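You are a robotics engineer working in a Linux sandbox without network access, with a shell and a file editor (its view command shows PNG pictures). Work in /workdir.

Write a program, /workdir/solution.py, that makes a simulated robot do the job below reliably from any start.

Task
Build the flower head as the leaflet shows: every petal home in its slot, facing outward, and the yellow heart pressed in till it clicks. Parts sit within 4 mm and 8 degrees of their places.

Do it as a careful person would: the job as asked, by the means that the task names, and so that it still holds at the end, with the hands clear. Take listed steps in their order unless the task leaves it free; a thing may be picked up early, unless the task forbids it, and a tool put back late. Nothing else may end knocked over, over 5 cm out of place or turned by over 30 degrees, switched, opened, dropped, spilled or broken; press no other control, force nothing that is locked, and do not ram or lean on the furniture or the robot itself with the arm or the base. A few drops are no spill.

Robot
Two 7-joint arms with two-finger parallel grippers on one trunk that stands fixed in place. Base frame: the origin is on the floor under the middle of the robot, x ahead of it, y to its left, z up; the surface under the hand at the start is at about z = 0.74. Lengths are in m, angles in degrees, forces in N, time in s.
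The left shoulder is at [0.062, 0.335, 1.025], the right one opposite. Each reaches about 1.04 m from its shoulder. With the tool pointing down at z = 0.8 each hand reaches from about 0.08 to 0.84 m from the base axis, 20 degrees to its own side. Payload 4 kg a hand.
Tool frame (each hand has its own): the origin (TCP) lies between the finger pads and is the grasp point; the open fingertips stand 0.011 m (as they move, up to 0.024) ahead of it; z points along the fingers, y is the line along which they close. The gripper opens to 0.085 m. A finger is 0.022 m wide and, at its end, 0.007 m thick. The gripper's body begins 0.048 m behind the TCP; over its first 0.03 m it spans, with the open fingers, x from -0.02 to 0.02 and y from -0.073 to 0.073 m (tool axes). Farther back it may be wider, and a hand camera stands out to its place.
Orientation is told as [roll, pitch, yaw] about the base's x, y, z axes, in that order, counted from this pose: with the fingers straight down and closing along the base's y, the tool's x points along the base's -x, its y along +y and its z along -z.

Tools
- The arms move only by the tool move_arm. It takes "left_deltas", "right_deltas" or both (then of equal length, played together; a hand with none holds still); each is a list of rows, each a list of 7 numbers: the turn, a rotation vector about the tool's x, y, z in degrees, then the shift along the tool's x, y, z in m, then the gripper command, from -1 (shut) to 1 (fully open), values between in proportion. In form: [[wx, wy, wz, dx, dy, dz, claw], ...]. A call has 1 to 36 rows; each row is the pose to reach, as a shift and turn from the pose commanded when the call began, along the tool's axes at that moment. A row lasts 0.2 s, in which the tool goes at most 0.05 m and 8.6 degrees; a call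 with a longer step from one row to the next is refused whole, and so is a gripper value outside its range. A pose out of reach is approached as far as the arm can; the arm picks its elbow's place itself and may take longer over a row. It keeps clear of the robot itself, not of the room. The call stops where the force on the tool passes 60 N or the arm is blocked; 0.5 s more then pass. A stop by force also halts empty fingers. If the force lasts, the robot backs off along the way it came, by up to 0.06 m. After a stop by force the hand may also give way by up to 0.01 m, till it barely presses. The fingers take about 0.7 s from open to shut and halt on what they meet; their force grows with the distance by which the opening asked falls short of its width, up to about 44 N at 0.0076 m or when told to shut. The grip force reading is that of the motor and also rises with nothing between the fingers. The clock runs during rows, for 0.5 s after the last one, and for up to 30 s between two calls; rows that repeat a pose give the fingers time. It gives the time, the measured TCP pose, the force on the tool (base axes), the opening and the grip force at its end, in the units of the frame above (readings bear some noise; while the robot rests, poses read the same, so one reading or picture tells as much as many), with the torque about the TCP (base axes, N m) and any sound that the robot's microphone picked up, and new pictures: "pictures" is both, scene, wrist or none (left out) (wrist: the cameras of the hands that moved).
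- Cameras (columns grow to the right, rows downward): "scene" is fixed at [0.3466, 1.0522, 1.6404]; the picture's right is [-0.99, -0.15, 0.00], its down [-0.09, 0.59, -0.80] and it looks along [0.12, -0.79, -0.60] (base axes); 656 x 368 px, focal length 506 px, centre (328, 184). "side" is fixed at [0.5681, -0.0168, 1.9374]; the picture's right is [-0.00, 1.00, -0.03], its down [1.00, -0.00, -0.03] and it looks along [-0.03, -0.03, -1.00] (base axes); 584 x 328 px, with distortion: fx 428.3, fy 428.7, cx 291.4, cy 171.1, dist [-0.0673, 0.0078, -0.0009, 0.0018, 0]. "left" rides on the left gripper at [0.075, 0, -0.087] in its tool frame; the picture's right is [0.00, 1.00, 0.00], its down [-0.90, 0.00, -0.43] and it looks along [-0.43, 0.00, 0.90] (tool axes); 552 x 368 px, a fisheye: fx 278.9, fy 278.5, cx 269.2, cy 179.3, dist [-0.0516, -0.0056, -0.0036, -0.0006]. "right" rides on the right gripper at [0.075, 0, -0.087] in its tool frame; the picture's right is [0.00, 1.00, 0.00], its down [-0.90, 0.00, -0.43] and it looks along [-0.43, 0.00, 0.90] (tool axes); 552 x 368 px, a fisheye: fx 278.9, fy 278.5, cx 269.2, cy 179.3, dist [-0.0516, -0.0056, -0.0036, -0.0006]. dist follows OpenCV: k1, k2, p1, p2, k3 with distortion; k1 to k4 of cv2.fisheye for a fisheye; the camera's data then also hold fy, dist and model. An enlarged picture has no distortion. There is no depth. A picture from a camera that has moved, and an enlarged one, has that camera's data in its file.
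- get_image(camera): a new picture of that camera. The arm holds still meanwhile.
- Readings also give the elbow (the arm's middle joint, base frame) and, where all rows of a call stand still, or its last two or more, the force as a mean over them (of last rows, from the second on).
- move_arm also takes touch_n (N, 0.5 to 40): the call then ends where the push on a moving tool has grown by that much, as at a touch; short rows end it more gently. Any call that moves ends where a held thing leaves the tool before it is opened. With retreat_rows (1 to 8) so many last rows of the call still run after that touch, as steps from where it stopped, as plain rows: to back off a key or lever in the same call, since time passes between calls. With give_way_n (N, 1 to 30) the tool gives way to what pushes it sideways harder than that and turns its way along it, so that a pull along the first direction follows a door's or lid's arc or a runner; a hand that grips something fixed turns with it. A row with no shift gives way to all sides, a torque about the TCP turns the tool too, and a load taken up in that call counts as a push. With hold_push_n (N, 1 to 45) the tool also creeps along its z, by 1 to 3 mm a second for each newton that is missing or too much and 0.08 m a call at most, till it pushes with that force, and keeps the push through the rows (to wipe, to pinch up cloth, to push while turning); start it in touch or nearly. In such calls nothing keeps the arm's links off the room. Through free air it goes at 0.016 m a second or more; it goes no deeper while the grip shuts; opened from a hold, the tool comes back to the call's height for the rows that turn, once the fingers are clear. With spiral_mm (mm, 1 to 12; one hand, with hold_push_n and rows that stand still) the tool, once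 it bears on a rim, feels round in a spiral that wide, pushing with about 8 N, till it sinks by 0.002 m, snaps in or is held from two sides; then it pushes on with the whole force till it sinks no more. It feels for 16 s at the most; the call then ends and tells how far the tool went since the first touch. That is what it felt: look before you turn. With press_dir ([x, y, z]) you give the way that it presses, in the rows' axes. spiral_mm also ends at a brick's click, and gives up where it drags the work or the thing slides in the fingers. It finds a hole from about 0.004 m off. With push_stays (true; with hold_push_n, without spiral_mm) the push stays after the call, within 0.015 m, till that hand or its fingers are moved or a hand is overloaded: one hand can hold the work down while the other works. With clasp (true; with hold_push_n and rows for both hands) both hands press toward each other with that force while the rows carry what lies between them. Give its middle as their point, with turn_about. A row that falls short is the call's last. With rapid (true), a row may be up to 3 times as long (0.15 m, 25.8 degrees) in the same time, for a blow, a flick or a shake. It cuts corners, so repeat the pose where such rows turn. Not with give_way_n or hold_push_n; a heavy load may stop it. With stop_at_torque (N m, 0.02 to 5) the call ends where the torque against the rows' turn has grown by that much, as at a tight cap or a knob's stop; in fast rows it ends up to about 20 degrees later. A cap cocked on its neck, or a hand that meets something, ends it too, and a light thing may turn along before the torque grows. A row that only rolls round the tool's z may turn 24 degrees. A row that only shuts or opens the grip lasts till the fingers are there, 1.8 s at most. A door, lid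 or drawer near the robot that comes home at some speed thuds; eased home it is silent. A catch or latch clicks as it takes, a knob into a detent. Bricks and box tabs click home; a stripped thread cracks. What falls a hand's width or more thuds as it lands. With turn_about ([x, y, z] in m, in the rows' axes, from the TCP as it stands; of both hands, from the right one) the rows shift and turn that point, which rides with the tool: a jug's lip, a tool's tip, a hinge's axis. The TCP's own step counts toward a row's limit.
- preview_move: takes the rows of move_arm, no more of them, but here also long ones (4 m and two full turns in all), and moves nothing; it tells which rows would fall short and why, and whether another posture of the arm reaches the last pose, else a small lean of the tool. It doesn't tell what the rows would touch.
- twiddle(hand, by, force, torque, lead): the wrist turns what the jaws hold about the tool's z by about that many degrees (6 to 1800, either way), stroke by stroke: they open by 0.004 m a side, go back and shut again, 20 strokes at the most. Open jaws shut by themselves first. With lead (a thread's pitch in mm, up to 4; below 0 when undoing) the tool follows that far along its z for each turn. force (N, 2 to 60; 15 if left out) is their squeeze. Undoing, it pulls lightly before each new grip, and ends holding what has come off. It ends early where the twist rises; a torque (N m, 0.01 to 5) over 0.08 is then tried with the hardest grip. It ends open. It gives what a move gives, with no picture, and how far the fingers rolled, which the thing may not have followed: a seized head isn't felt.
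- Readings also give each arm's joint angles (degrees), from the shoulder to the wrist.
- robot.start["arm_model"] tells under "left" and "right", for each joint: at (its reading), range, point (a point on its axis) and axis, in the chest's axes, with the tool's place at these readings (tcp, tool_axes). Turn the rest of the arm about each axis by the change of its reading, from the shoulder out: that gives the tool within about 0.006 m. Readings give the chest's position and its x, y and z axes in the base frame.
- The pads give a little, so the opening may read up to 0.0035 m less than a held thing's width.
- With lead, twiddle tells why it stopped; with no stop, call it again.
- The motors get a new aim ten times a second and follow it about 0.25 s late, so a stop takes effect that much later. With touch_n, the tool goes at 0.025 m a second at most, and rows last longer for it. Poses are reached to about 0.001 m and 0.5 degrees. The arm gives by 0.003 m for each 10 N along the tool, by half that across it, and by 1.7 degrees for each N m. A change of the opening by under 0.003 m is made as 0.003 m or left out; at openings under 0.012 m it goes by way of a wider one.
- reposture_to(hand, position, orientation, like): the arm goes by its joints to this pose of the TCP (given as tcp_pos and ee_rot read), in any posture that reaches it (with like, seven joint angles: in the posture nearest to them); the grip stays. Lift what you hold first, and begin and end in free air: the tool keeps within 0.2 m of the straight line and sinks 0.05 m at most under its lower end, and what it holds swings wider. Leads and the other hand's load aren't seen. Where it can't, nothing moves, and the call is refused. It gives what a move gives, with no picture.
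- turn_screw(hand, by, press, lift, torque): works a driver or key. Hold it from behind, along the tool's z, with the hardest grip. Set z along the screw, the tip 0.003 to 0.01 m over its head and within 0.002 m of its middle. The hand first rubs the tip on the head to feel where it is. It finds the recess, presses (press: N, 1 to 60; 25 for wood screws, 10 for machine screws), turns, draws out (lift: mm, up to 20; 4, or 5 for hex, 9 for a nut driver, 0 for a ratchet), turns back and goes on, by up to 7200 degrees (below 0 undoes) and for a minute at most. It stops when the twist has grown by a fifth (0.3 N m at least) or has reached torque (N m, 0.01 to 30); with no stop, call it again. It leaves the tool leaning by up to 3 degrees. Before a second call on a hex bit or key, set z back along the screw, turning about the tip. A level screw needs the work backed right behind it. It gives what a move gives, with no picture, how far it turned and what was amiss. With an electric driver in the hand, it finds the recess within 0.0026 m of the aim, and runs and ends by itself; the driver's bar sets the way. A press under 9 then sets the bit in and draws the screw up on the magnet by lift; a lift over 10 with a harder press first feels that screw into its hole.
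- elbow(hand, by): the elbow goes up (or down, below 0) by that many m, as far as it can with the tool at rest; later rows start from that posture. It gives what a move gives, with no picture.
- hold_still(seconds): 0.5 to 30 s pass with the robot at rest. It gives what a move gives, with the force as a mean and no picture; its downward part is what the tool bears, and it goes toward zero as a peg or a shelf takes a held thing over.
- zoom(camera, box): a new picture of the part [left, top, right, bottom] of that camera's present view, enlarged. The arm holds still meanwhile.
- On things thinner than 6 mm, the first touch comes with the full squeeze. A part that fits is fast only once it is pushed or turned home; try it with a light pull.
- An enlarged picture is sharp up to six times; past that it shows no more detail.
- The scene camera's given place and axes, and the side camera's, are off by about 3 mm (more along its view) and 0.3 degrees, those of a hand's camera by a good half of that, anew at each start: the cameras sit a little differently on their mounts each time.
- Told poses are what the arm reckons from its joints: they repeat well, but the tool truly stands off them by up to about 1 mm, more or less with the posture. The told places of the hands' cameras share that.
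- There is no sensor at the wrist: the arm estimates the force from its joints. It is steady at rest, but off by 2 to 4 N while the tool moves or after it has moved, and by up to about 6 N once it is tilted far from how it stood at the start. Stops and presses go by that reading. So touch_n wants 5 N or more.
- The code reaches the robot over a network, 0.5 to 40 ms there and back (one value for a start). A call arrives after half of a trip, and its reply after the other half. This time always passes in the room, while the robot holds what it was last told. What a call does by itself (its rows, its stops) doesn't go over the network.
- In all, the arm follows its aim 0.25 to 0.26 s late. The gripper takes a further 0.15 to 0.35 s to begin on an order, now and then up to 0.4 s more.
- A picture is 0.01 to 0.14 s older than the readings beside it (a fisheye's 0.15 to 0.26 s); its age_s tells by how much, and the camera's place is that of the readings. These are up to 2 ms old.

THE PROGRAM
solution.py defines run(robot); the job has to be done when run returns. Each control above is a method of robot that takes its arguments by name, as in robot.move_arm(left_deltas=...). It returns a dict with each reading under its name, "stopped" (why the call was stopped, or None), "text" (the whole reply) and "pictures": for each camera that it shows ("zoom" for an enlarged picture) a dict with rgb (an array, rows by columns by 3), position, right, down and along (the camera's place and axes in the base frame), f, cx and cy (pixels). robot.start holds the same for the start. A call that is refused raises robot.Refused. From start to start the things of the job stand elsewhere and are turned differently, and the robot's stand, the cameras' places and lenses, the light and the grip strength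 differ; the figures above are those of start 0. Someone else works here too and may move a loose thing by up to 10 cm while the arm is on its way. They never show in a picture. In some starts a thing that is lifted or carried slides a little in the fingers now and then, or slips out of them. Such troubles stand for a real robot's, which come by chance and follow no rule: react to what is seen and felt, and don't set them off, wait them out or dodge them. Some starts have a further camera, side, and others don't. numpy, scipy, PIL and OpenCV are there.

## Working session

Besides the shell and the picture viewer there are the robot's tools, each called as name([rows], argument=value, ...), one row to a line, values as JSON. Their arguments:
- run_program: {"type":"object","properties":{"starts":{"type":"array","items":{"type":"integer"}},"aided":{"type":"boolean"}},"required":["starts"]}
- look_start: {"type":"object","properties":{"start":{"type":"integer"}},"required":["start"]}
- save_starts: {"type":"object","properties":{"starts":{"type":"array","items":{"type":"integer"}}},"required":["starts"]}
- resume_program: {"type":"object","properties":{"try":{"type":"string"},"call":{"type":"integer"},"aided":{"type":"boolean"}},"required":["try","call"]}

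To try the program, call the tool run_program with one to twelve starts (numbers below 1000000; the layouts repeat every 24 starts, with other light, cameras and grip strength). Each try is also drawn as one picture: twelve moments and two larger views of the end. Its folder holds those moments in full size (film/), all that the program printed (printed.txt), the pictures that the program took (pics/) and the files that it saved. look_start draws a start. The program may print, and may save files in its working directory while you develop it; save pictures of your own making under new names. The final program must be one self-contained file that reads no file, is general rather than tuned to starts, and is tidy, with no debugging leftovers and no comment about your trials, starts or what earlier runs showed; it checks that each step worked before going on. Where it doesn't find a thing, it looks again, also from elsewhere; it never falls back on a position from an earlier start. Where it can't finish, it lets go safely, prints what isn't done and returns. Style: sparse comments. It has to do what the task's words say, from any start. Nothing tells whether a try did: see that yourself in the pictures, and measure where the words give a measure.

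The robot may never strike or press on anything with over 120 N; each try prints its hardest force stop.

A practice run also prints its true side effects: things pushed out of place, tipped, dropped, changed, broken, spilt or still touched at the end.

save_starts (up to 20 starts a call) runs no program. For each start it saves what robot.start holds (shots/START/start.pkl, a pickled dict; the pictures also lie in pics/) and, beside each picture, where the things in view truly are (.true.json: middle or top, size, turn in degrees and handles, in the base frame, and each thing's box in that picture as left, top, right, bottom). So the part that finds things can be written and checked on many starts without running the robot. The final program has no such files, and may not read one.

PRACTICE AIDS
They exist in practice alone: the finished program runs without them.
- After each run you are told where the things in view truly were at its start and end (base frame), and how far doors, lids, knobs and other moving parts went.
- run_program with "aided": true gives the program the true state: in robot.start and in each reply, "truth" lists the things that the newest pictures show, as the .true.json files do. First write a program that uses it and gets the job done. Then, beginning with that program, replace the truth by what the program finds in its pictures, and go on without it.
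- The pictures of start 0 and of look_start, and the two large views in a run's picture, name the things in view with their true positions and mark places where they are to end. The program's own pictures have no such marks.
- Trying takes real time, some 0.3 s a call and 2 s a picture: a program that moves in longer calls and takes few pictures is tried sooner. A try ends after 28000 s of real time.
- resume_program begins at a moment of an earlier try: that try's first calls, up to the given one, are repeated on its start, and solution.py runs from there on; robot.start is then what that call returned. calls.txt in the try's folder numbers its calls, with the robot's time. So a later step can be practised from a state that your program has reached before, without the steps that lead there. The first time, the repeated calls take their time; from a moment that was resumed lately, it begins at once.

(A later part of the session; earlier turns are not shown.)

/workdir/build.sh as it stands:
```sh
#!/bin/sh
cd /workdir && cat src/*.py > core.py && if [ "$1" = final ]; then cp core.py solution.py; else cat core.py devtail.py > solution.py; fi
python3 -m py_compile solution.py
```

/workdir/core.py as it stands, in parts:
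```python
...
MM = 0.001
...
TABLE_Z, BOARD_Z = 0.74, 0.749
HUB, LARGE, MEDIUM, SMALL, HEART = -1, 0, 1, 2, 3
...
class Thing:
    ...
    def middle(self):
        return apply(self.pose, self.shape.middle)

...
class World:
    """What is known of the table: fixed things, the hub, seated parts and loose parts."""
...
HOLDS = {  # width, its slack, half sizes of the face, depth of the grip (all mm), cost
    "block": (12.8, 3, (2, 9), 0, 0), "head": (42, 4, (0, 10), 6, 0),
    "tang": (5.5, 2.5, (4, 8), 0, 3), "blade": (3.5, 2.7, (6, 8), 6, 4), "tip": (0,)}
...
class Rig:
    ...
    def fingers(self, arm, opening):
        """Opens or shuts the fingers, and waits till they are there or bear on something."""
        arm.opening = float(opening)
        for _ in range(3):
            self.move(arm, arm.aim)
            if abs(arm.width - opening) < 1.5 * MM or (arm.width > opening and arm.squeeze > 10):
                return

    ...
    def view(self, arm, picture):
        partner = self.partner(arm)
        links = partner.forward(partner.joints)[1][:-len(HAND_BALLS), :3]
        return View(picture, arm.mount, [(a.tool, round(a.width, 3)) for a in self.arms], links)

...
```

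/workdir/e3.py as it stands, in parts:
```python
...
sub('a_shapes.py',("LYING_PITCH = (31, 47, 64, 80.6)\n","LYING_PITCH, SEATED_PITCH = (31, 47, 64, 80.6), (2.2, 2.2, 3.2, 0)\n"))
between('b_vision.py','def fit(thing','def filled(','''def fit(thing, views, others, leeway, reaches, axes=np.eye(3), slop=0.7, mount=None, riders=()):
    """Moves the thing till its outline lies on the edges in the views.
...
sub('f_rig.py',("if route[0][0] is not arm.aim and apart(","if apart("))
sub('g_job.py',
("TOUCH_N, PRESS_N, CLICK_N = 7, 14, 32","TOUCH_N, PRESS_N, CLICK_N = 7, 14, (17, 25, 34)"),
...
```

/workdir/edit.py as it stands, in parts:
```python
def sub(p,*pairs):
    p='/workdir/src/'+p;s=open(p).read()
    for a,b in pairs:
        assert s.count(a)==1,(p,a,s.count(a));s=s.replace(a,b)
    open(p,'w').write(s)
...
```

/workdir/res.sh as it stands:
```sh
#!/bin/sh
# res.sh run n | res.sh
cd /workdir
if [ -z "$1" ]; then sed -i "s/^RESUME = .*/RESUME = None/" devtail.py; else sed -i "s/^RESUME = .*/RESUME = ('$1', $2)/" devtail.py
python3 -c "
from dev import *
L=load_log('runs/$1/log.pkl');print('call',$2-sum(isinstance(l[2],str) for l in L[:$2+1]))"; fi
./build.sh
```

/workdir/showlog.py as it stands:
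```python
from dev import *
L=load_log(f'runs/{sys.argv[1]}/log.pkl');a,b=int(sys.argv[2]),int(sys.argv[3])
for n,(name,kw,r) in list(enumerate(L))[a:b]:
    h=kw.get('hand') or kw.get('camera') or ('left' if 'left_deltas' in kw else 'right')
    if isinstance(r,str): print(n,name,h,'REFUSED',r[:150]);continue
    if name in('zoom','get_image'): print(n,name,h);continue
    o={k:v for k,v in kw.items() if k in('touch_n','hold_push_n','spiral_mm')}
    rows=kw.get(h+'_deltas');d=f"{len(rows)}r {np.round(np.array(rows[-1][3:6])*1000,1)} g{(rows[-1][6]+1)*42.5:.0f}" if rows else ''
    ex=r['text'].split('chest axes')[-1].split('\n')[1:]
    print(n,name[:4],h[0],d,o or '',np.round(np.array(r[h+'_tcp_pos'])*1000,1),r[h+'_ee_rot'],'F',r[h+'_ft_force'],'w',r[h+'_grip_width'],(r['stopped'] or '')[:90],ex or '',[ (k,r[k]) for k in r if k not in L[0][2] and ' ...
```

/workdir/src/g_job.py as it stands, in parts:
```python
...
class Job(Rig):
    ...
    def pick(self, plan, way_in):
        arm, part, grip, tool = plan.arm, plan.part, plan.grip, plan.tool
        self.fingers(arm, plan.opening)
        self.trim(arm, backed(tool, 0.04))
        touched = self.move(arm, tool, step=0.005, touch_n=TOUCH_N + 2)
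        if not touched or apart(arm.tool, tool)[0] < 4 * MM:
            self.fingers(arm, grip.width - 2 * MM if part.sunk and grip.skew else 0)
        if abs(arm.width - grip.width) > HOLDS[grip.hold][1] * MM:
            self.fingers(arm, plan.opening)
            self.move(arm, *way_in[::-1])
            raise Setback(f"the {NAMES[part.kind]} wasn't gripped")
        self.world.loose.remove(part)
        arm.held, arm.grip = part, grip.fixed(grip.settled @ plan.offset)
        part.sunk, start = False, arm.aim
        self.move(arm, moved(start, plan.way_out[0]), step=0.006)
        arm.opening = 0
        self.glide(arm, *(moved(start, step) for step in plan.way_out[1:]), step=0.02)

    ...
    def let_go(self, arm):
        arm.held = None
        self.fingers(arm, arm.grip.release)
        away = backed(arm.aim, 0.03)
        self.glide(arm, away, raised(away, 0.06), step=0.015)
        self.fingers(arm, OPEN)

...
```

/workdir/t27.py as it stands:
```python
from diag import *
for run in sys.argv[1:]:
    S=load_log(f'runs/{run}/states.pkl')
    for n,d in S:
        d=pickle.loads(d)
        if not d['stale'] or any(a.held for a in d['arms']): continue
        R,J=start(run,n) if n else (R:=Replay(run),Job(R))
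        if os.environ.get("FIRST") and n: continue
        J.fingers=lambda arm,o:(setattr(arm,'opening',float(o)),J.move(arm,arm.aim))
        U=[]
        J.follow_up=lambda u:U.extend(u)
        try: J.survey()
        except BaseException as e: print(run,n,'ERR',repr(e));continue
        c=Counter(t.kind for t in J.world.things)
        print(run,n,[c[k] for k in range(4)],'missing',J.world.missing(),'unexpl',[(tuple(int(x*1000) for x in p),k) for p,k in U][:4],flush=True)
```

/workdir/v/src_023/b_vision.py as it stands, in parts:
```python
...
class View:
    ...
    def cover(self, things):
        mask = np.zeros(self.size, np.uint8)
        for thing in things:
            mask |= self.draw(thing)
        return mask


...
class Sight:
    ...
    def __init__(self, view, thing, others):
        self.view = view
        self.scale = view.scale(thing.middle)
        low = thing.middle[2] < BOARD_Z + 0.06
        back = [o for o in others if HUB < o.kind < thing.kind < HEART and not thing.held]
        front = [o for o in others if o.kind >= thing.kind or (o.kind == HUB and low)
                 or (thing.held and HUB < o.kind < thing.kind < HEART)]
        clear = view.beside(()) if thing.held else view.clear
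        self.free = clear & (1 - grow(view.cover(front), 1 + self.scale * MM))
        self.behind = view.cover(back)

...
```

resume_program(try="023_start31", call=607)

```text
start 31: the program ran to its end; ended at 2485 s after 547 calls; force stops 0; side effects: none; picture: runs/024_start31/film.png
truly, at the start (base frame, m): flower hub middle [0.584, 0.031, 0.792], turned 29.0 degrees; large flower petal middle [0.419, 0.408, 0.75], turned -97.0 degrees; large flower petal middle [0.56, 0.381, 0.774], turned -90.0 degrees; large flower petal middle [0.673, 0.381, 0.774], turned -90.0 degrees; large flower petal middle [0.447, 0.287, 0.774], turned -90.0 degrees; large flower petal middle [0.56, 0.287, 0.774], turned -90.0 degrees; large flower petal middle [0.673, 0.287, 0.774], turned -90.0 degrees; large flower petal middle [0.673, 0.193, 0.774], turned -90.0 degrees; medium flower petal middle [0.585, -0.21, 0.783], turned -90.0 degrees; medium flower petal middle [0.585, -0.299, 0.783], turned -90.0 degrees; medium flower petal middle [0.585, -0.388, 0.783], turned -90.0 degrees; medium flower petal middle [0.685, -0.21, 0.783], turned -90.0 degrees; medium flower petal middle [0.685, -0.299, 0.783], turned -90.0 degrees; medium flower petal middle [0.685, -0.388, 0.783], turned -90.0 degrees; small flower petal middle [0.397, -0.185, 0.749], turned -80.0 degrees; small flower petal middle [0.532, -0.171, 0.759], turned -4.0 degrees
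truly, at the end (base frame, m): flower hub middle [0.583, 0.036, 0.792], turned 30.0 degrees; large flower petal middle [0.547, -0.055, 0.833], turned -112.0 degrees; large flower petal middle [0.654, 0.101, 0.833], turned 43.0 degrees; large flower petal middle [0.631, -0.049, 0.833], turned -60.0 degrees; large flower petal middle [0.576, 0.132, 0.833], turned 94.0 degrees; large flower petal middle [0.503, 0.091, 0.833], turned 145.0 degrees; large flower petal middle [0.49, 0.008, 0.833], turned -163.0 degrees; large flower petal middle [0.679, 0.021, 0.833], turned -9.0 degrees; medium flower petal middle [0.583, -0.038, 0.849], turned -90.0 degrees; medium flower petal middle [0.519, -0.001, 0.849], turned -150.0 degrees; medium flower petal middle [0.519, 0.073, 0.849], turned 150.0 degrees; medium flower petal middle [0.647, -0.001, 0.849], turned -30.0 degrees; medium flower petal middle [0.584, 0.109, 0.849], turned 90.0 degrees; medium flower petal middle [0.647, 0.072, 0.849], turned 30.0 degrees; small flower petal middle [0.628, 0.045, 0.861], turned 12.0 degrees; small flower petal middle [0.606, -0.005, 0.861], turned -60.0 degrees
,  759.4]))
[68] found {2: 1} [(2, [490.0, -293.0, 759.0], [164.0, 7.0, 62.0])]
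[68] PICK left small petal False block 15 28 49 [ 6.   0.  -1.5] 16.0 False
[80] Setback: the small petal wasn't gripped.
[120] unexplained [array([435.,  70., 771.]), array([ 440., -280.,  757.]), array([ 460., -285.,  757.]), array([ 440., -260.,  757.])] missing [2, 3]
[129] look_for [435.  70. 771.] None
[138] look_for [ 440. -280.  757.] (2, array([ 441.5, -278.6,  758.9]))
[138] found {2: 1} [(2, [490.0, -294.0, 758.0], [163.0, 8.0, 62.0])]
[138] PICK left small petal False block 15 28 49 [-6.   0.  -1.5] 18.2 False
[150] Setback: the small petal wasn't gripped.
[190] unexplained [array([435.,  75., 771.]), array([ 440., -280.,  757.]), array([ 460., -285.,  757.]), array([ 435., -260.,  757.])] missing [2, 3]
[199] look_for [435.  75. 771.] None
[208] look_for [ 440. -280.  757.] (2, array([ 442.4, -279.3,  758.9]))
[208] found {2: 1} [(2, [491.0, -295.0, 758.0], [163.0, 9.0, 62.0])]
[208] PICK left small petal False block 15 28 48 [ 6.   0.  -1.5] 21.6 False
[220] Setback: the small petal wasn't gripped.
[260] unexplained [array([435.,  70., 771.]), array([ 445., -275.,  757.]), array([ 440., -255.,  757.]), array([ 430., -290.,  757.]), array([ 465., -285.,  757.])] missing [2, 3]
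[269] look_for [435.  70. 771.] None
[278] look_for [ 445. -275.  757.] (2, array([ 442.4, -279.4,  759.3]))
[278] found {2: 1} [(2, [491.0, -295.0, 759.0], [163.0, 10.0, 62.0])]
[278] PICK left small petal False block 15 28 48 [-6.   0.  -1.5] 23.4 False
[312] laid
[312] PICK left small petal False block 0 0 62 [7.5 0.  4.5] 3.4 True
[329] hover True 0.96 47.0 [-0.2 -0.  -1.1  0.1  0.1 -0.1]
[334] in [ 0.3 -0.6 -0.2]
[349] Setback: no heart to take.
[387] unexplained [array([435.,  75., 771.]), array([ 840., -495.,  785.])] missing [3]
[396] look_for [435.  75. 771.] None
[396] found {} []
[396] Setback: no heart to take.
[436] unexplained [array([435.,  70., 771.])] missing [3]
[445] look_for [435.  70. 771.] None
[445] found {} []
[445] Setback: no heart to take.
[485] unexplained [array([435.,  75., 771.])] missing [3]
[494] look_for [435.  75. 771.] None
[494] found {} []
[494] Setback: no heart to take.
[534] unexplained [array([435.,  70., 771.])] missing [3]
[543] look_for [435.  70. 771.] None
[543] found {} []
[543] Not finished: no heart that can be taken is in sight. Seats still empty: {'large petal': 0, 'medium petal': 0, 'small petal': 0, 'heart': 1}.
cpu 79 calls 547 refused 2
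```

```bash
cd /workdir; cp v/devtail_plain.py devtail.py; ./res.sh; python3 showlog.py 024_start31 50 82 | cut -c1-200; cat pics.py; python3 pics.py 024_start31 53,56,59,62,65,68,73,74,75 3 1
```

```text
50 move l 2r [0. 0. 0.] g85  [ 250.2  559.9 1080.1] [-0.1, -0.1, -140.0] F [0.1, -1.6, -1.0] w 0.0852   
51 repo r   [ 587.7 -109.5  969.7] [-0.1, -10.0, 80.8] F [0.3, -0.5, 1.7] w 0.0852   
52 move r 2r [-0. -0.  0.] g85  [ 587.6 -109.6  969.9] [-0.2, -9.9, 80.8] F [0.1, -0.6, 1.4] w 0.0852   
53 zoom right
54 repo r   [520.6 -17.4 969.5] [0.1, -10.0, -9.1] F [-0.9, -2.5, 2.2] w 0.0852   
55 move r 2r [ 0. -0.  0.] g85  [520.6 -17.4 969.5] [0.1, -10.0, -9.1] F [-0.9, -2.5, 2.2] w 0.0852   
56 zoom right
57 repo r   [534.7 -77.8 969.5] [0.2, -9.8, 36.1] F [-1.7, -0.8, 1.7] w 0.0852   
58 move r 2r [0. 0. 0.] g85  [534.7 -77.8 969.7] [0.2, -9.8, 36.1] F [-1.7, -0.8, 1.7] w 0.0852   
59 zoom right
60 repo r   [ 519.1 -287.3  955.8] [0.1, -9.7, 171.0] F [-0.3, 1.0, 1.4] w 0.0852   
61 move r 2r [ 0. -0.  0.] g85  [ 519.1 -287.3  955.8] [0.1, -9.7, 171.0] F [-0.3, 1.0, 1.3] w 0.0852   
62 zoom right
63 repo r   [ 427.1 -354.6  955.6] [-0.1, -10.0, 81.1] F [-0.7, 0.4, 2.5] w 0.0852   
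64 move r 2r [ 0.  0. -0.] g85  [ 427.2 -354.6  955.6] [-0.1, -10.0, 81.1] F [-0.6, 0.4, 2.5] w 0.0852   
65 zoom right
66 repo r   [ 360.4 -262.   955.6] [0.0, -9.8, -9.2] F [-1.7, -1.9, 0.4] w 0.0852   
67 move r 2r [0. 0. 0.] g85  [ 360.5 -262.   955.6] [0.1, -9.8, -9.2] F [-1.7, -1.9, 0.4] w 0.0852   
68 zoom right
69 repo r   [ 250.6 -560.1 1080.4] [0.3, -0.1, 140.2] F [-0.4, -0.6, 2.6] w 0.0852   
70 move r 2r [0. 0. 0.] g85  [ 250.6 -560.  1080.3] [0.3, -0.1, 140.2] F [-0.4, -0.5, 2.5] w 0.0852   
71 repo l   [ 426.9 -306.   930. ] [-18.2, 46.9, 171.0] F [1.6, -1.3, -0.4] w 0.0852   
72 move l 2r [-28.9   8.4  25.8] g85  [ 427.5 -306.   889.7] [-18.3, 46.9, 170.9] F [1.4, -1.7, -0.4] w 0.0852   
73 move l 4r [-51.2  14.9  45.7] g85  [ 426.7 -306.2  819.8] [-18.2, 46.9, 170.9] F [0.8, -1.4, -0.8] w 0.0852   
74 zoom left
75 move l 1r [-0. -0. -0.] g37  [ 426.7 -306.3  820.1] [-18.2, 46.9, 171.0] F [0.8, -1.5, -0.7] w 0.0367   
76 move l 2r [-1.  -1.5 14.6] g37  [ 437.  -301.6  810. ] [-17.8, 46.5, 171.2] F [0.5, -2.7, -0.8] w 0.0367   
77 move l 9r [ 0. -0. 40.] g37 {'touch_n': 9} [ 467.1 -294.1  784.5] [-17.7, 46.5, 171.2] F [-0.1, -1.9, -0.1] w 0.0367   
78 move l 1r [ 0. -0. -0.] g0  [ 466.  -294.1  785.2] [-17.8, 46.5, 171.1] F [-0.2, 0.4, 2.2] w 0.0161   
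79 move l 1r [ 0. -0. -0.] g37  [ 466.1 -294.   784.4] [-17.8, 46.5, 171.1] F [0.4, -2.0, 0.3] w 0.0365   
80 move l 5r [  52.2  -13.3 -100.1] g37  [ 427.7 -305.8  890.1] [-18.0, 46.4, 170.8] F [0.7, -1.7, -0.7] w 0.0365   
81 move l 1r [ 28.9  -8.4 -25.8] g37  [ 427.2 -305.7  928.6] [-18.0, 46.4, 170.8] F [0.6, -2.1, -3.2] w 0.0365   
"""pics.py run n,n,n [cols] [scale]"""
from dev import *
L=load_log(f'runs/{sys.argv[1]}/log.pkl');ims=[]
for n in map(int,sys.argv[2].split(',')):
    im=list(unpack(L[n][2])['pictures'].values())[0]['rgb'][...,::-1].copy();cv2.putText(im,str(n),(4,20),0,.7,(255,255,255),2);ims.append(im)
mont(ims,int(sys.argv[3]) if len(sys.argv)>3 else 3,'v/a.png',float(sys.argv[4]) if len(sys.argv)>4 else 1)Traceback (most recent call last):
  File "/workdir/pics.py", line 5, in <module>
    im=list(unpack(L[n][2])['pictures'].values())[0]['rgb'][...,::-1].copy();cv2.putText(im,str(n),(4,20),0,.7,(255,255,255),2);ims.append(im)
       ~~~~~~~~~~~~~~~~~~~~~~~~~~~~~~~~~~~~~~~~~~^^^
IndexError: list index out of range
```

```bash
cd /workdir; python3 pics.py 024_start31 53,56,59,62,65,68,74 4 0.9;  python3 showlog.py 024_start31 146 151 | cut -c1-200;python3 showlog.py 024_start31 216 221 | cut -c1-200;python3 showlog.py 024_start31 286 292 | cut -c1-200; python3 showlog.py 023_start31 657 663 | cut -c1-200
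```

```text
146 move l 2r [ 0.9  0.9 13.7] g37  [ 437.  -301.8  810.6] [16.3, -46.5, -8.3] F [0.0, -1.1, -0.5] w 0.0365   
147 move l 8r [-0.  0. 40.] g37 {'touch_n': 9} [ 466.4 -295.   783.9] [16.3, -46.5, -8.3] F [0.3, -1.8, -0.1] w 0.0365   
148 move l 1r [-0.  0.  0.] g0  [ 466.7 -294.4  785.7] [16.5, -46.5, -8.5] F [-0.5, 1.2, 2.4] w 0.0161   
149 move l 1r [-0.  0.  0.] g37  [ 465.9 -294.7  784. ] [16.5, -46.5, -8.5] F [-0.1, -1.0, -0.8] w 0.0365   
150 move l 5r [ -51.6   12.4 -100.1] g37  [ 427.8 -305.2  890. ] [16.4, -46.3, -8.5] F [0.6, -1.5, -0.6] w 0.0365   
216 move l 2r [-1.2 -1.2 13.9] g37  [ 438.2 -301.1  811. ] [-14.3, 46.4, 172.5] F [1.6, -1.5, 0.0] w 0.0365   
217 move l 8r [ 0. -0. 40.] g37 {'touch_n': 9} [ 467.1 -294.2  784. ] [-14.4, 46.4, 172.5] F [1.4, -1.7, -0.1] w 0.0365   
218 move l 1r [ 0. -0. -0.] g0  [ 467.5 -293.7  785.4] [-14.1, 46.0, 172.6] F [0.7, 1.3, 2.2] w 0.0161   
219 move l 1r [ 0. -0. -0.] g37  [ 466.9 -295.4  784.7] [-14.1, 46.0, 173.1] F [0.3, -1.2, -0.1] w 0.0365   
220 move l 5r [  51.3  -10.6 -100.7] g37  [ 428.7 -304.   890.3] [-14.1, 45.8, 172.6] F [1.6, -1.4, -1.4] w 0.0365   
286 move l 2r [ 1.   0.4 13.6] g37  [ 437.8 -301.4  811.3] [13.6, -46.1, -6.8] F [0.7, -0.4, -1.2] w 0.0372   
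287 move l 8r [-0.  0. 40.] g37 {'touch_n': 9} [ 467.9 -295.3  785.3] [13.6, -46.1, -6.8] F [0.6, -0.5, 1.2] w 0.0372   
288 move l 1r [ 0.  0. -0.] g0  [ 467.  -295.5  786.3] [13.6, -46.1, -6.9] F [1.0, 0.9, 3.9] w 0.0156   
289 move l 2r [-5.8  1.3 -5.4] g0  [ 467.4 -295.1  792.3] [13.6, -46.1, -6.8] F [0.0, -1.8, -1.4] w 0.0139   
290 move l 6r [-70.4  15.8 -65.9] g0  [ 467.1 -295.1  890.2] [13.6, -46.1, -6.8] F [0.8, -0.9, -0.4] w 0.0139   
291 move l 4r [-93.2  20.9 -87.2] g0  [ 467.1 -295.4 1019.8] [13.6, -46.1, -6.7] F [1.2, -1.8, 0.3] w 0.0139   
657 move l 1r [0. 0. 0.] g37  [ 427.9 -305.2  819.1] [-18.6, 46.8, 170.8] F [0.3, -1.4, -1.2] w 0.0372   
658 move l 2r [-1.4 -0.4 13.4] g37  [ 436.6 -301.5  809.1] [-18.2, 46.4, 171.1] F [-0.5, -1.4, -1.5] w 0.0372   
659 move l 8r [ 0. -0. 40.] g37 {'touch_n': 9} [ 465.7 -294.1  783.1] [-18.1, 46.4, 171.1] F [1.2, -1.7, 0.0] w 0.0372   
660 move l 1r [ 0. -0. -0.] g0  [ 465.6 -293.9  784.2] [-17.6, 46.7, 171.4] F [0.0, 0.0, 2.3] w 0.0156   
661 move l 2r [ 5.8 -1.7 -5.2] g0  [ 465.2 -294.   790.4] [-17.7, 46.6, 171.3] F [0.6, -1.4, -1.2] w 0.0151   
662 move l 6r [ 72.3 -20.9 -65. ] g0  [ 466.  -293.9  890.7] [-17.7, 46.5, 171.3] F [1.4, -0.7, -1.1] w 0.0151   
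```

View /workdir/v/a.png

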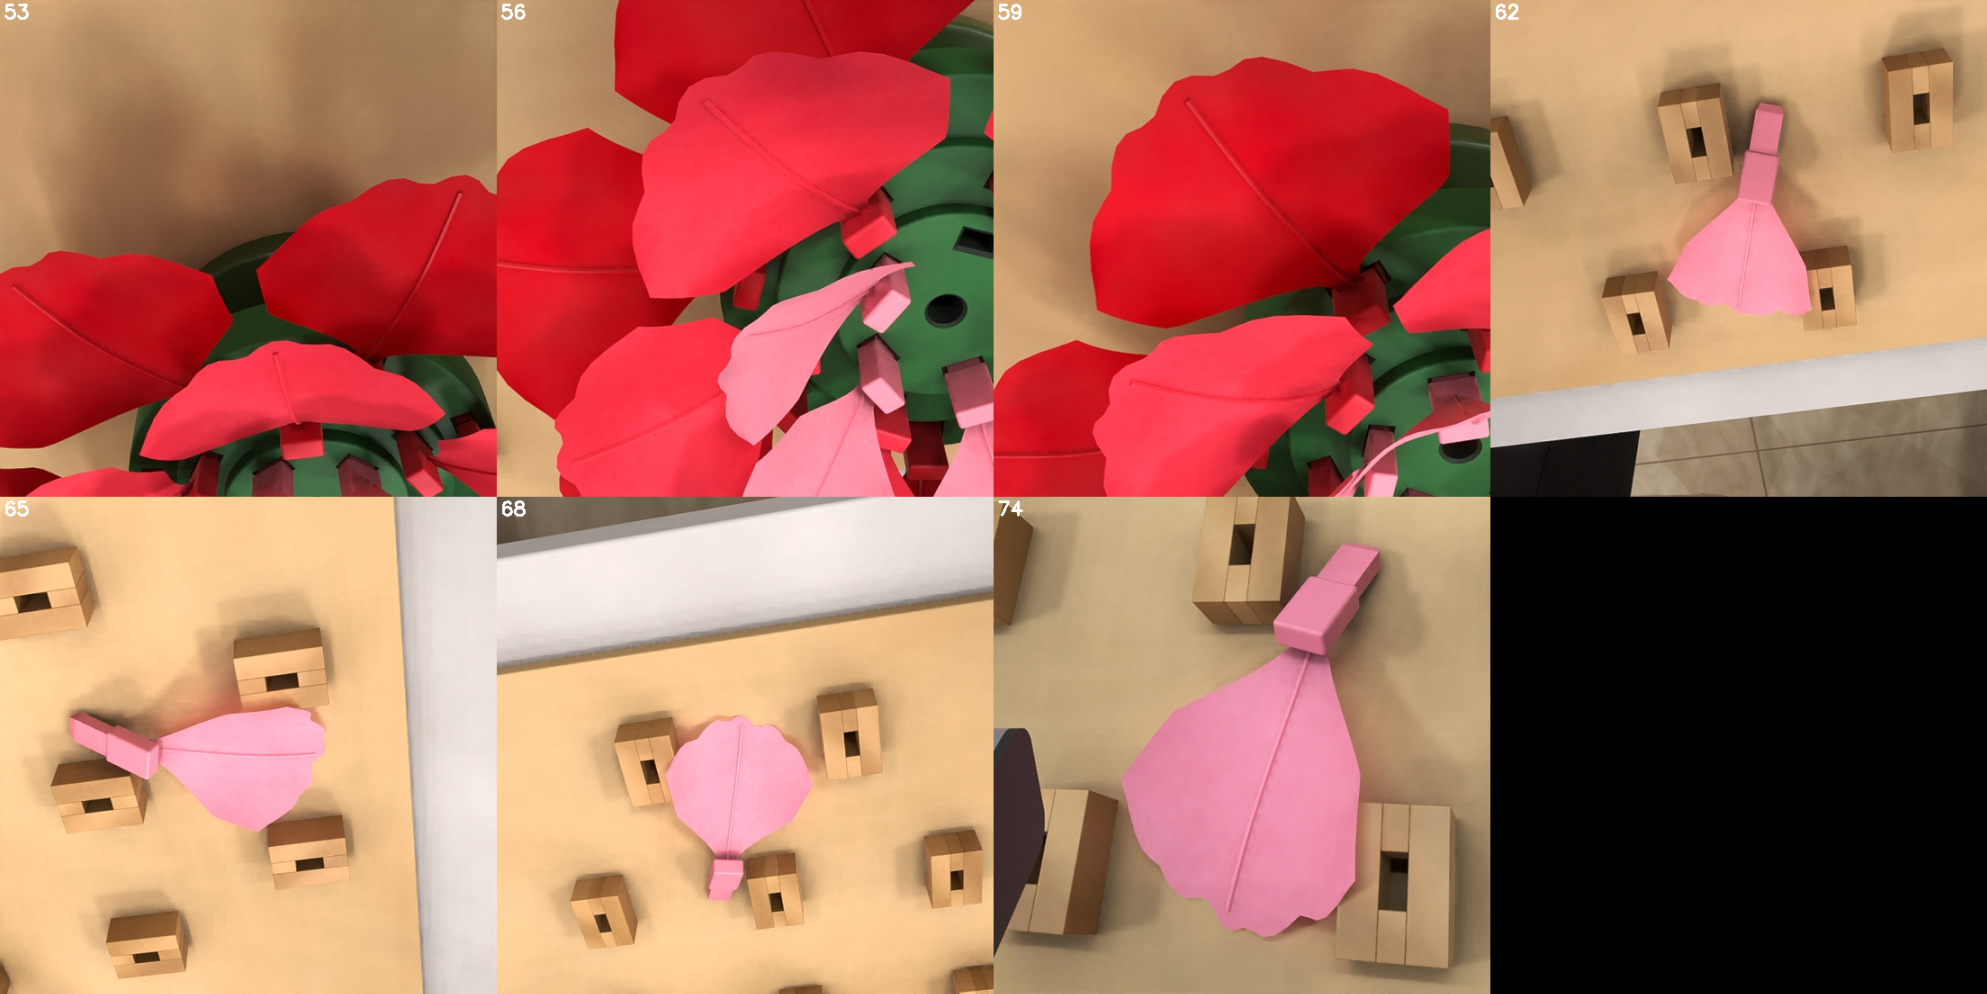

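```bash
cd /workdir; head -12 runs/024_start31/printed.txt | cut -c1-300; python3 showlog.py 024_start31 120 130 | cut -c1-150;  python3 pics.py 024_start31 123,126,129,390,393,396 3 0.9
```

```text
[39] unexplained [array([435.,  70., 771.]), array([600., -30., 771.]), array([435.,  50., 785.]), array([ 440., -275.,  757.]), array([ 460., -280.,  757.])] missing [2, 3]
[48] look_for [435.  70. 771.] None
[59] look_for [600. -30. 771.] None
[68] look_for [ 440. -275.  757.] (2, array([ 441.2, -277.9,  759.4]))
[68] found {2: 1} [(2, [490.0, -293.0, 759.0], [164.0, 7.0, 62.0])]
[68] PICK left small petal False block 15 28 49 [ 6.   0.  -1.5] 16.0 False
[80] Setback: the small petal wasn't gripped.
[120] unexplained [array([435.,  70., 771.]), array([ 440., -280.,  757.]), array([ 460., -285.,  757.]), array([ 440., -260.,  757.])] missing [2, 3]
[129] look_for [435.  70. 771.] None
[138] look_for [ 440. -280.  757.] (2, array([ 441.5, -278.6,  758.9]))
[138] found {2: 1} [(2, [490.0, -294.0, 758.0], [163.0, 8.0, 62.0])]
[138] PICK left small petal False block 15 28 49 [-6.   0.  -1.5] 18.2 False
120 get_image right
121 repo l   [511.6  94.7 969. ] [0.1, -10.0, -161.9] F [-1.2, -1.2, -0.2] w 0.0852   
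122 move l 2r [ 0.  0. -0.] g85  [511.5  95.2 969.4] [0.1, -9.9, -161.8] F [-1.2, -1.0, -0.1] w 0.0852   
123 zoom left
124 repo l   [410.4 147.1 969.7] [-0.2, -9.9, -71.8] F [-0.3, -1.0, -0.6] w 0.0852   
125 move l 2r [ 0. -0. -0.] g85  [410.4 146.9 969.7] [-0.2, -9.9, -71.8] F [-0.3, -1.0, -0.6] w 0.0852   
126 zoom left
127 repo l   [358.4  44.9 969.6] [-0.1, -10.2, 18.2] F [0.6, -1.4, -1.4] w 0.0852   
128 move l 2r [0. 0. 0.] g85  [358.4  44.9 969.5] [0.0, -10.2, 18.2] F [0.6, -1.5, -1.5] w 0.0852   
129 zoom left
```

View /workdir/v/a.png

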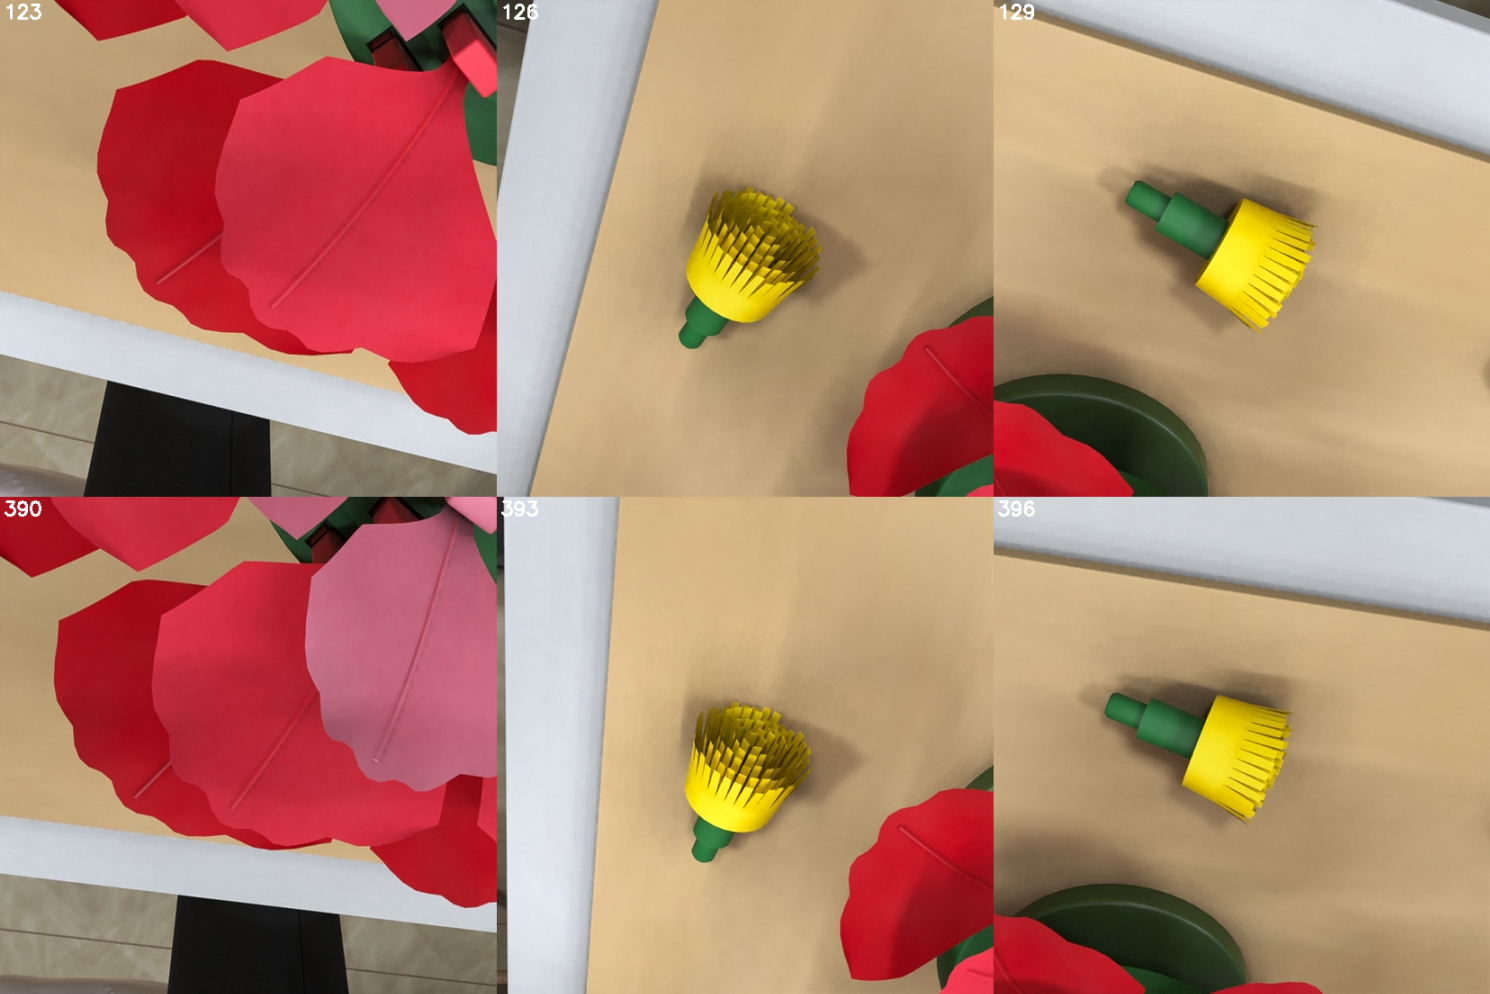

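```bash
cd /workdir; python3 - <<'E'
from edit import *
sub('b_vision.py',
 ("""        low = thing.middle[2] < BOARD_Z + 0.06
        back = [o for o in others if HUB < o.kind < thing.kind < HEART and not thing.held]
        front = [o for o in others if o.kind >= thing.kind or (o.kind == HUB and low)
                 or (thing.held and HUB < o.kind < thing.kind < HEART)]
""","""        low = BOARD_Z + 0.06
        darker = [o for o in others if HUB < o.kind < thing.kind < HEART]
        front = [o for o in others if o.kind >= thing.kind or (thing.held and o in darker)
                 or (thing.middle[2] < low and (thing.kind == HEART or o.middle[2] > low))]
"""),
 ("self.behind = view.cover(back)","self.behind = view.cover([o for o in darker if o not in front])"))
sub('g_job.py',
 ("""        if abs(arm.width - grip.width) > HOLDS[grip.hold][1] * MM:
""","""        slack = HOLDS[grip.hold][1]
        if not -slack < (arm.width - grip.width) / MM < slack + grip.skew / 10:
"""),
 ("        self.fingers(arm, arm.grip.release)\n","        self.fingers(arm, max(arm.grip.release, arm.width + 3.5 * MM))\n"))
E
cat >> devtail.py <<'E'
_idf = World.identify
World.identify = lambda s, views, *a: None if len(views) > 5 else _idf(s, views, *a)
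E
./res.sh 023_start31 608;  (timeout 500 python3 t27.py $(ls runs | grep -E '^021_') > v/t27a.txt 2>&1 &) ; timeout 500 python3 t27.py $(ls runs | grep -E '^023_') > v/t27b.txt 2>&1; sleep 5; cat v/t27a.txt v/t27b.txt | cut -c1-200
```

```text
call 607
021_start0 0 [7, 6, 5, 1] missing [] unexpl []
021_start0 419 [7, 6, 5, 1] missing [] unexpl []
021_start11 0 [7, 6, 5, 1] missing [] unexpl []
021_start32 0 [7, 6, 5, 1] missing [] unexpl []
021_start32 492 [7, 6, 4, 1] missing [2] unexpl []
021_start32 683 [7, 6, 5, 1] missing [] unexpl []
021_start34 0 [7, 6, 5, 1] missing [] unexpl []
021_start6 0 [7, 6, 5, 1] missing [] unexpl []
023_start25 0 [7, 6, 5, 1] missing [] unexpl []
023_start26 0 [7, 6, 5, 1] missing [] unexpl []
023_start26 65 [7, 6, 5, 1] missing [] unexpl []
023_start27 0 [7, 6, 5, 1] missing [] unexpl []
023_start28 0 [7, 6, 5, 1] missing [] unexpl [((440, -309, 757), [0, 1, 2])]
023_start29 0 [7, 6, 5, 1] missing [] unexpl []
023_start31 0 [7, 6, 5, 1] missing [] unexpl []
023_start31 608 [7, 6, 5, 1] missing [] unexpl [((775, -504, 757), [0, 1, 2])]
023_start31 717 [7, 6, 5, 1] missing [] unexpl []
```

resume_program(try="023_start31", call=607)

```text
start 31: the program ran to its end; ended at 1718 s after 165 calls; force stops 0; side effects: none; picture: runs/025_start31/film.png
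truly, at the start (base frame, m): flower hub middle [0.584, 0.031, 0.792], turned 29.0 degrees; large flower petal middle [0.419, 0.408, 0.75], turned -97.0 degrees; large flower petal middle [0.56, 0.381, 0.774], turned -90.0 degrees; large flower petal middle [0.673, 0.381, 0.774], turned -90.0 degrees; large flower petal middle [0.447, 0.287, 0.774], turned -90.0 degrees; large flower petal middle [0.56, 0.287, 0.774], turned -90.0 degrees; large flower petal middle [0.673, 0.287, 0.774], turned -90.0 degrees; large flower petal middle [0.673, 0.193, 0.774], turned -90.0 degrees; medium flower petal middle [0.585, -0.21, 0.783], turned -90.0 degrees; medium flower petal middle [0.585, -0.299, 0.783], turned -90.0 degrees; medium flower petal middle [0.585, -0.388, 0.783], turned -90.0 degrees; medium flower petal middle [0.685, -0.21, 0.783], turned -90.0 degrees; medium flower petal middle [0.685, -0.299, 0.783], turned -90.0 degrees; medium flower petal middle [0.685, -0.388, 0.783], turned -90.0 degrees; small flower petal middle [0.397, -0.185, 0.749], turned -80.0 degrees; small flower petal middle [0.532, -0.171, 0.759], turned -4.0 degrees
truly, at the end (base frame, m): flower hub middle [0.582, 0.034, 0.792], turned 30.0 degrees; large flower petal middle [0.547, -0.056, 0.833], turned -111.0 degrees; large flower petal middle [0.653, 0.101, 0.833], turned 43.0 degrees; large flower petal middle [0.631, -0.049, 0.833], turned -60.0 degrees; large flower petal middle [0.574, 0.131, 0.833], turned 94.0 degrees; large flower petal middle [0.502, 0.089, 0.833], turned 146.0 degrees; large flower petal middle [0.489, 0.006, 0.833], turned -163.0 degrees; large flower petal middle [0.678, 0.02, 0.833], turned -8.0 degrees; medium flower petal middle [0.582, -0.039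, 0.849], turned -90.0 degrees; medium flower petal middle [0.518, -0.002, 0.849], turned -150.0 degrees; medium flower petal middle [0.518, 0.071, 0.849], turned 150.0 degrees; medium flower petal middle [0.646, -0.002, 0.849], turned -30.0 degrees; medium flower petal middle [0.582, 0.108, 0.849], turned 90.0 degrees; medium flower petal middle [0.646, 0.071, 0.849], turned 30.0 degrees; small flower petal middle [0.627, 0.044, 0.861], turned 12.0 degrees; small flower petal middle [0.605, -0.006, 0.861], turned -60.0 degrees
[39] unexplained [array([435.,  70., 771.]), array([435.,  50., 785.]), array([ 440., -275.,  757.]), array([ 460., -285.,  757.])] missing [2, 3]
[48] look_for [435.  70. 771.] (3, array([432.7,  69.9, 769.5]))
[57] look_for [ 440. -275.  757.] (2, array([ 441.3, -277.8,  758.9]))
[57] found {3: 1, 2: 1} [(3, [426.0, 36.0, 764.0], [80.0, -0.0, 80.0]), (2, [490.0, -293.0, 758.0], [164.0, 7.0, 62.0])]
[57] PICK left small petal False block 15 28 49 [ 6.   0.  -1.5] 16.3 False
[87] laid
[87] PICK left small petal False block 0 0 62 [7.5 0.  4.5] 3.4 True
[104] hover True 0.97 93.0 [ 0.2  0.   0.2 -0.6  0.5  0.1]
[109] in [-0.1 -0.5 -0. ]
[124] PICK left heart False head 20 0 60 [ 0.   0.  -1.5] 1.7 True
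[143] hover True 0.99 167.0 [-0.9  0.6 -1.4  0.1  0.3  7.4]
[148] press 17 True
[148] in [ 0.4 -0.4 -0.2]
[163] The flower head is built.
cpu 20 calls 165 refused 1
```

```bash
cd /workdir; cp v/devtail_plain.py devtail.py; ./res.sh; tail -3 solution.py | cut -c1-200; grep -n "^RESUME" solution.py
```

```text
    _print("cpu", round(time.process_time()), "calls", rec.n, "refused", rec.refused)
_wrap("follow_up", lambda s, u: print("unexplained", [(p * 1000).round() for p, k in u][:5], "missing", s.world.missing()))
_wrap("look_for", None, lambda s, r, n, arm, guess, kinds: guess.pose[2, 2] == 1 and print("look_for", guess.middle * 1000, r and (r.kind, r.middle * 1000)))
2165:RESUME = None
```

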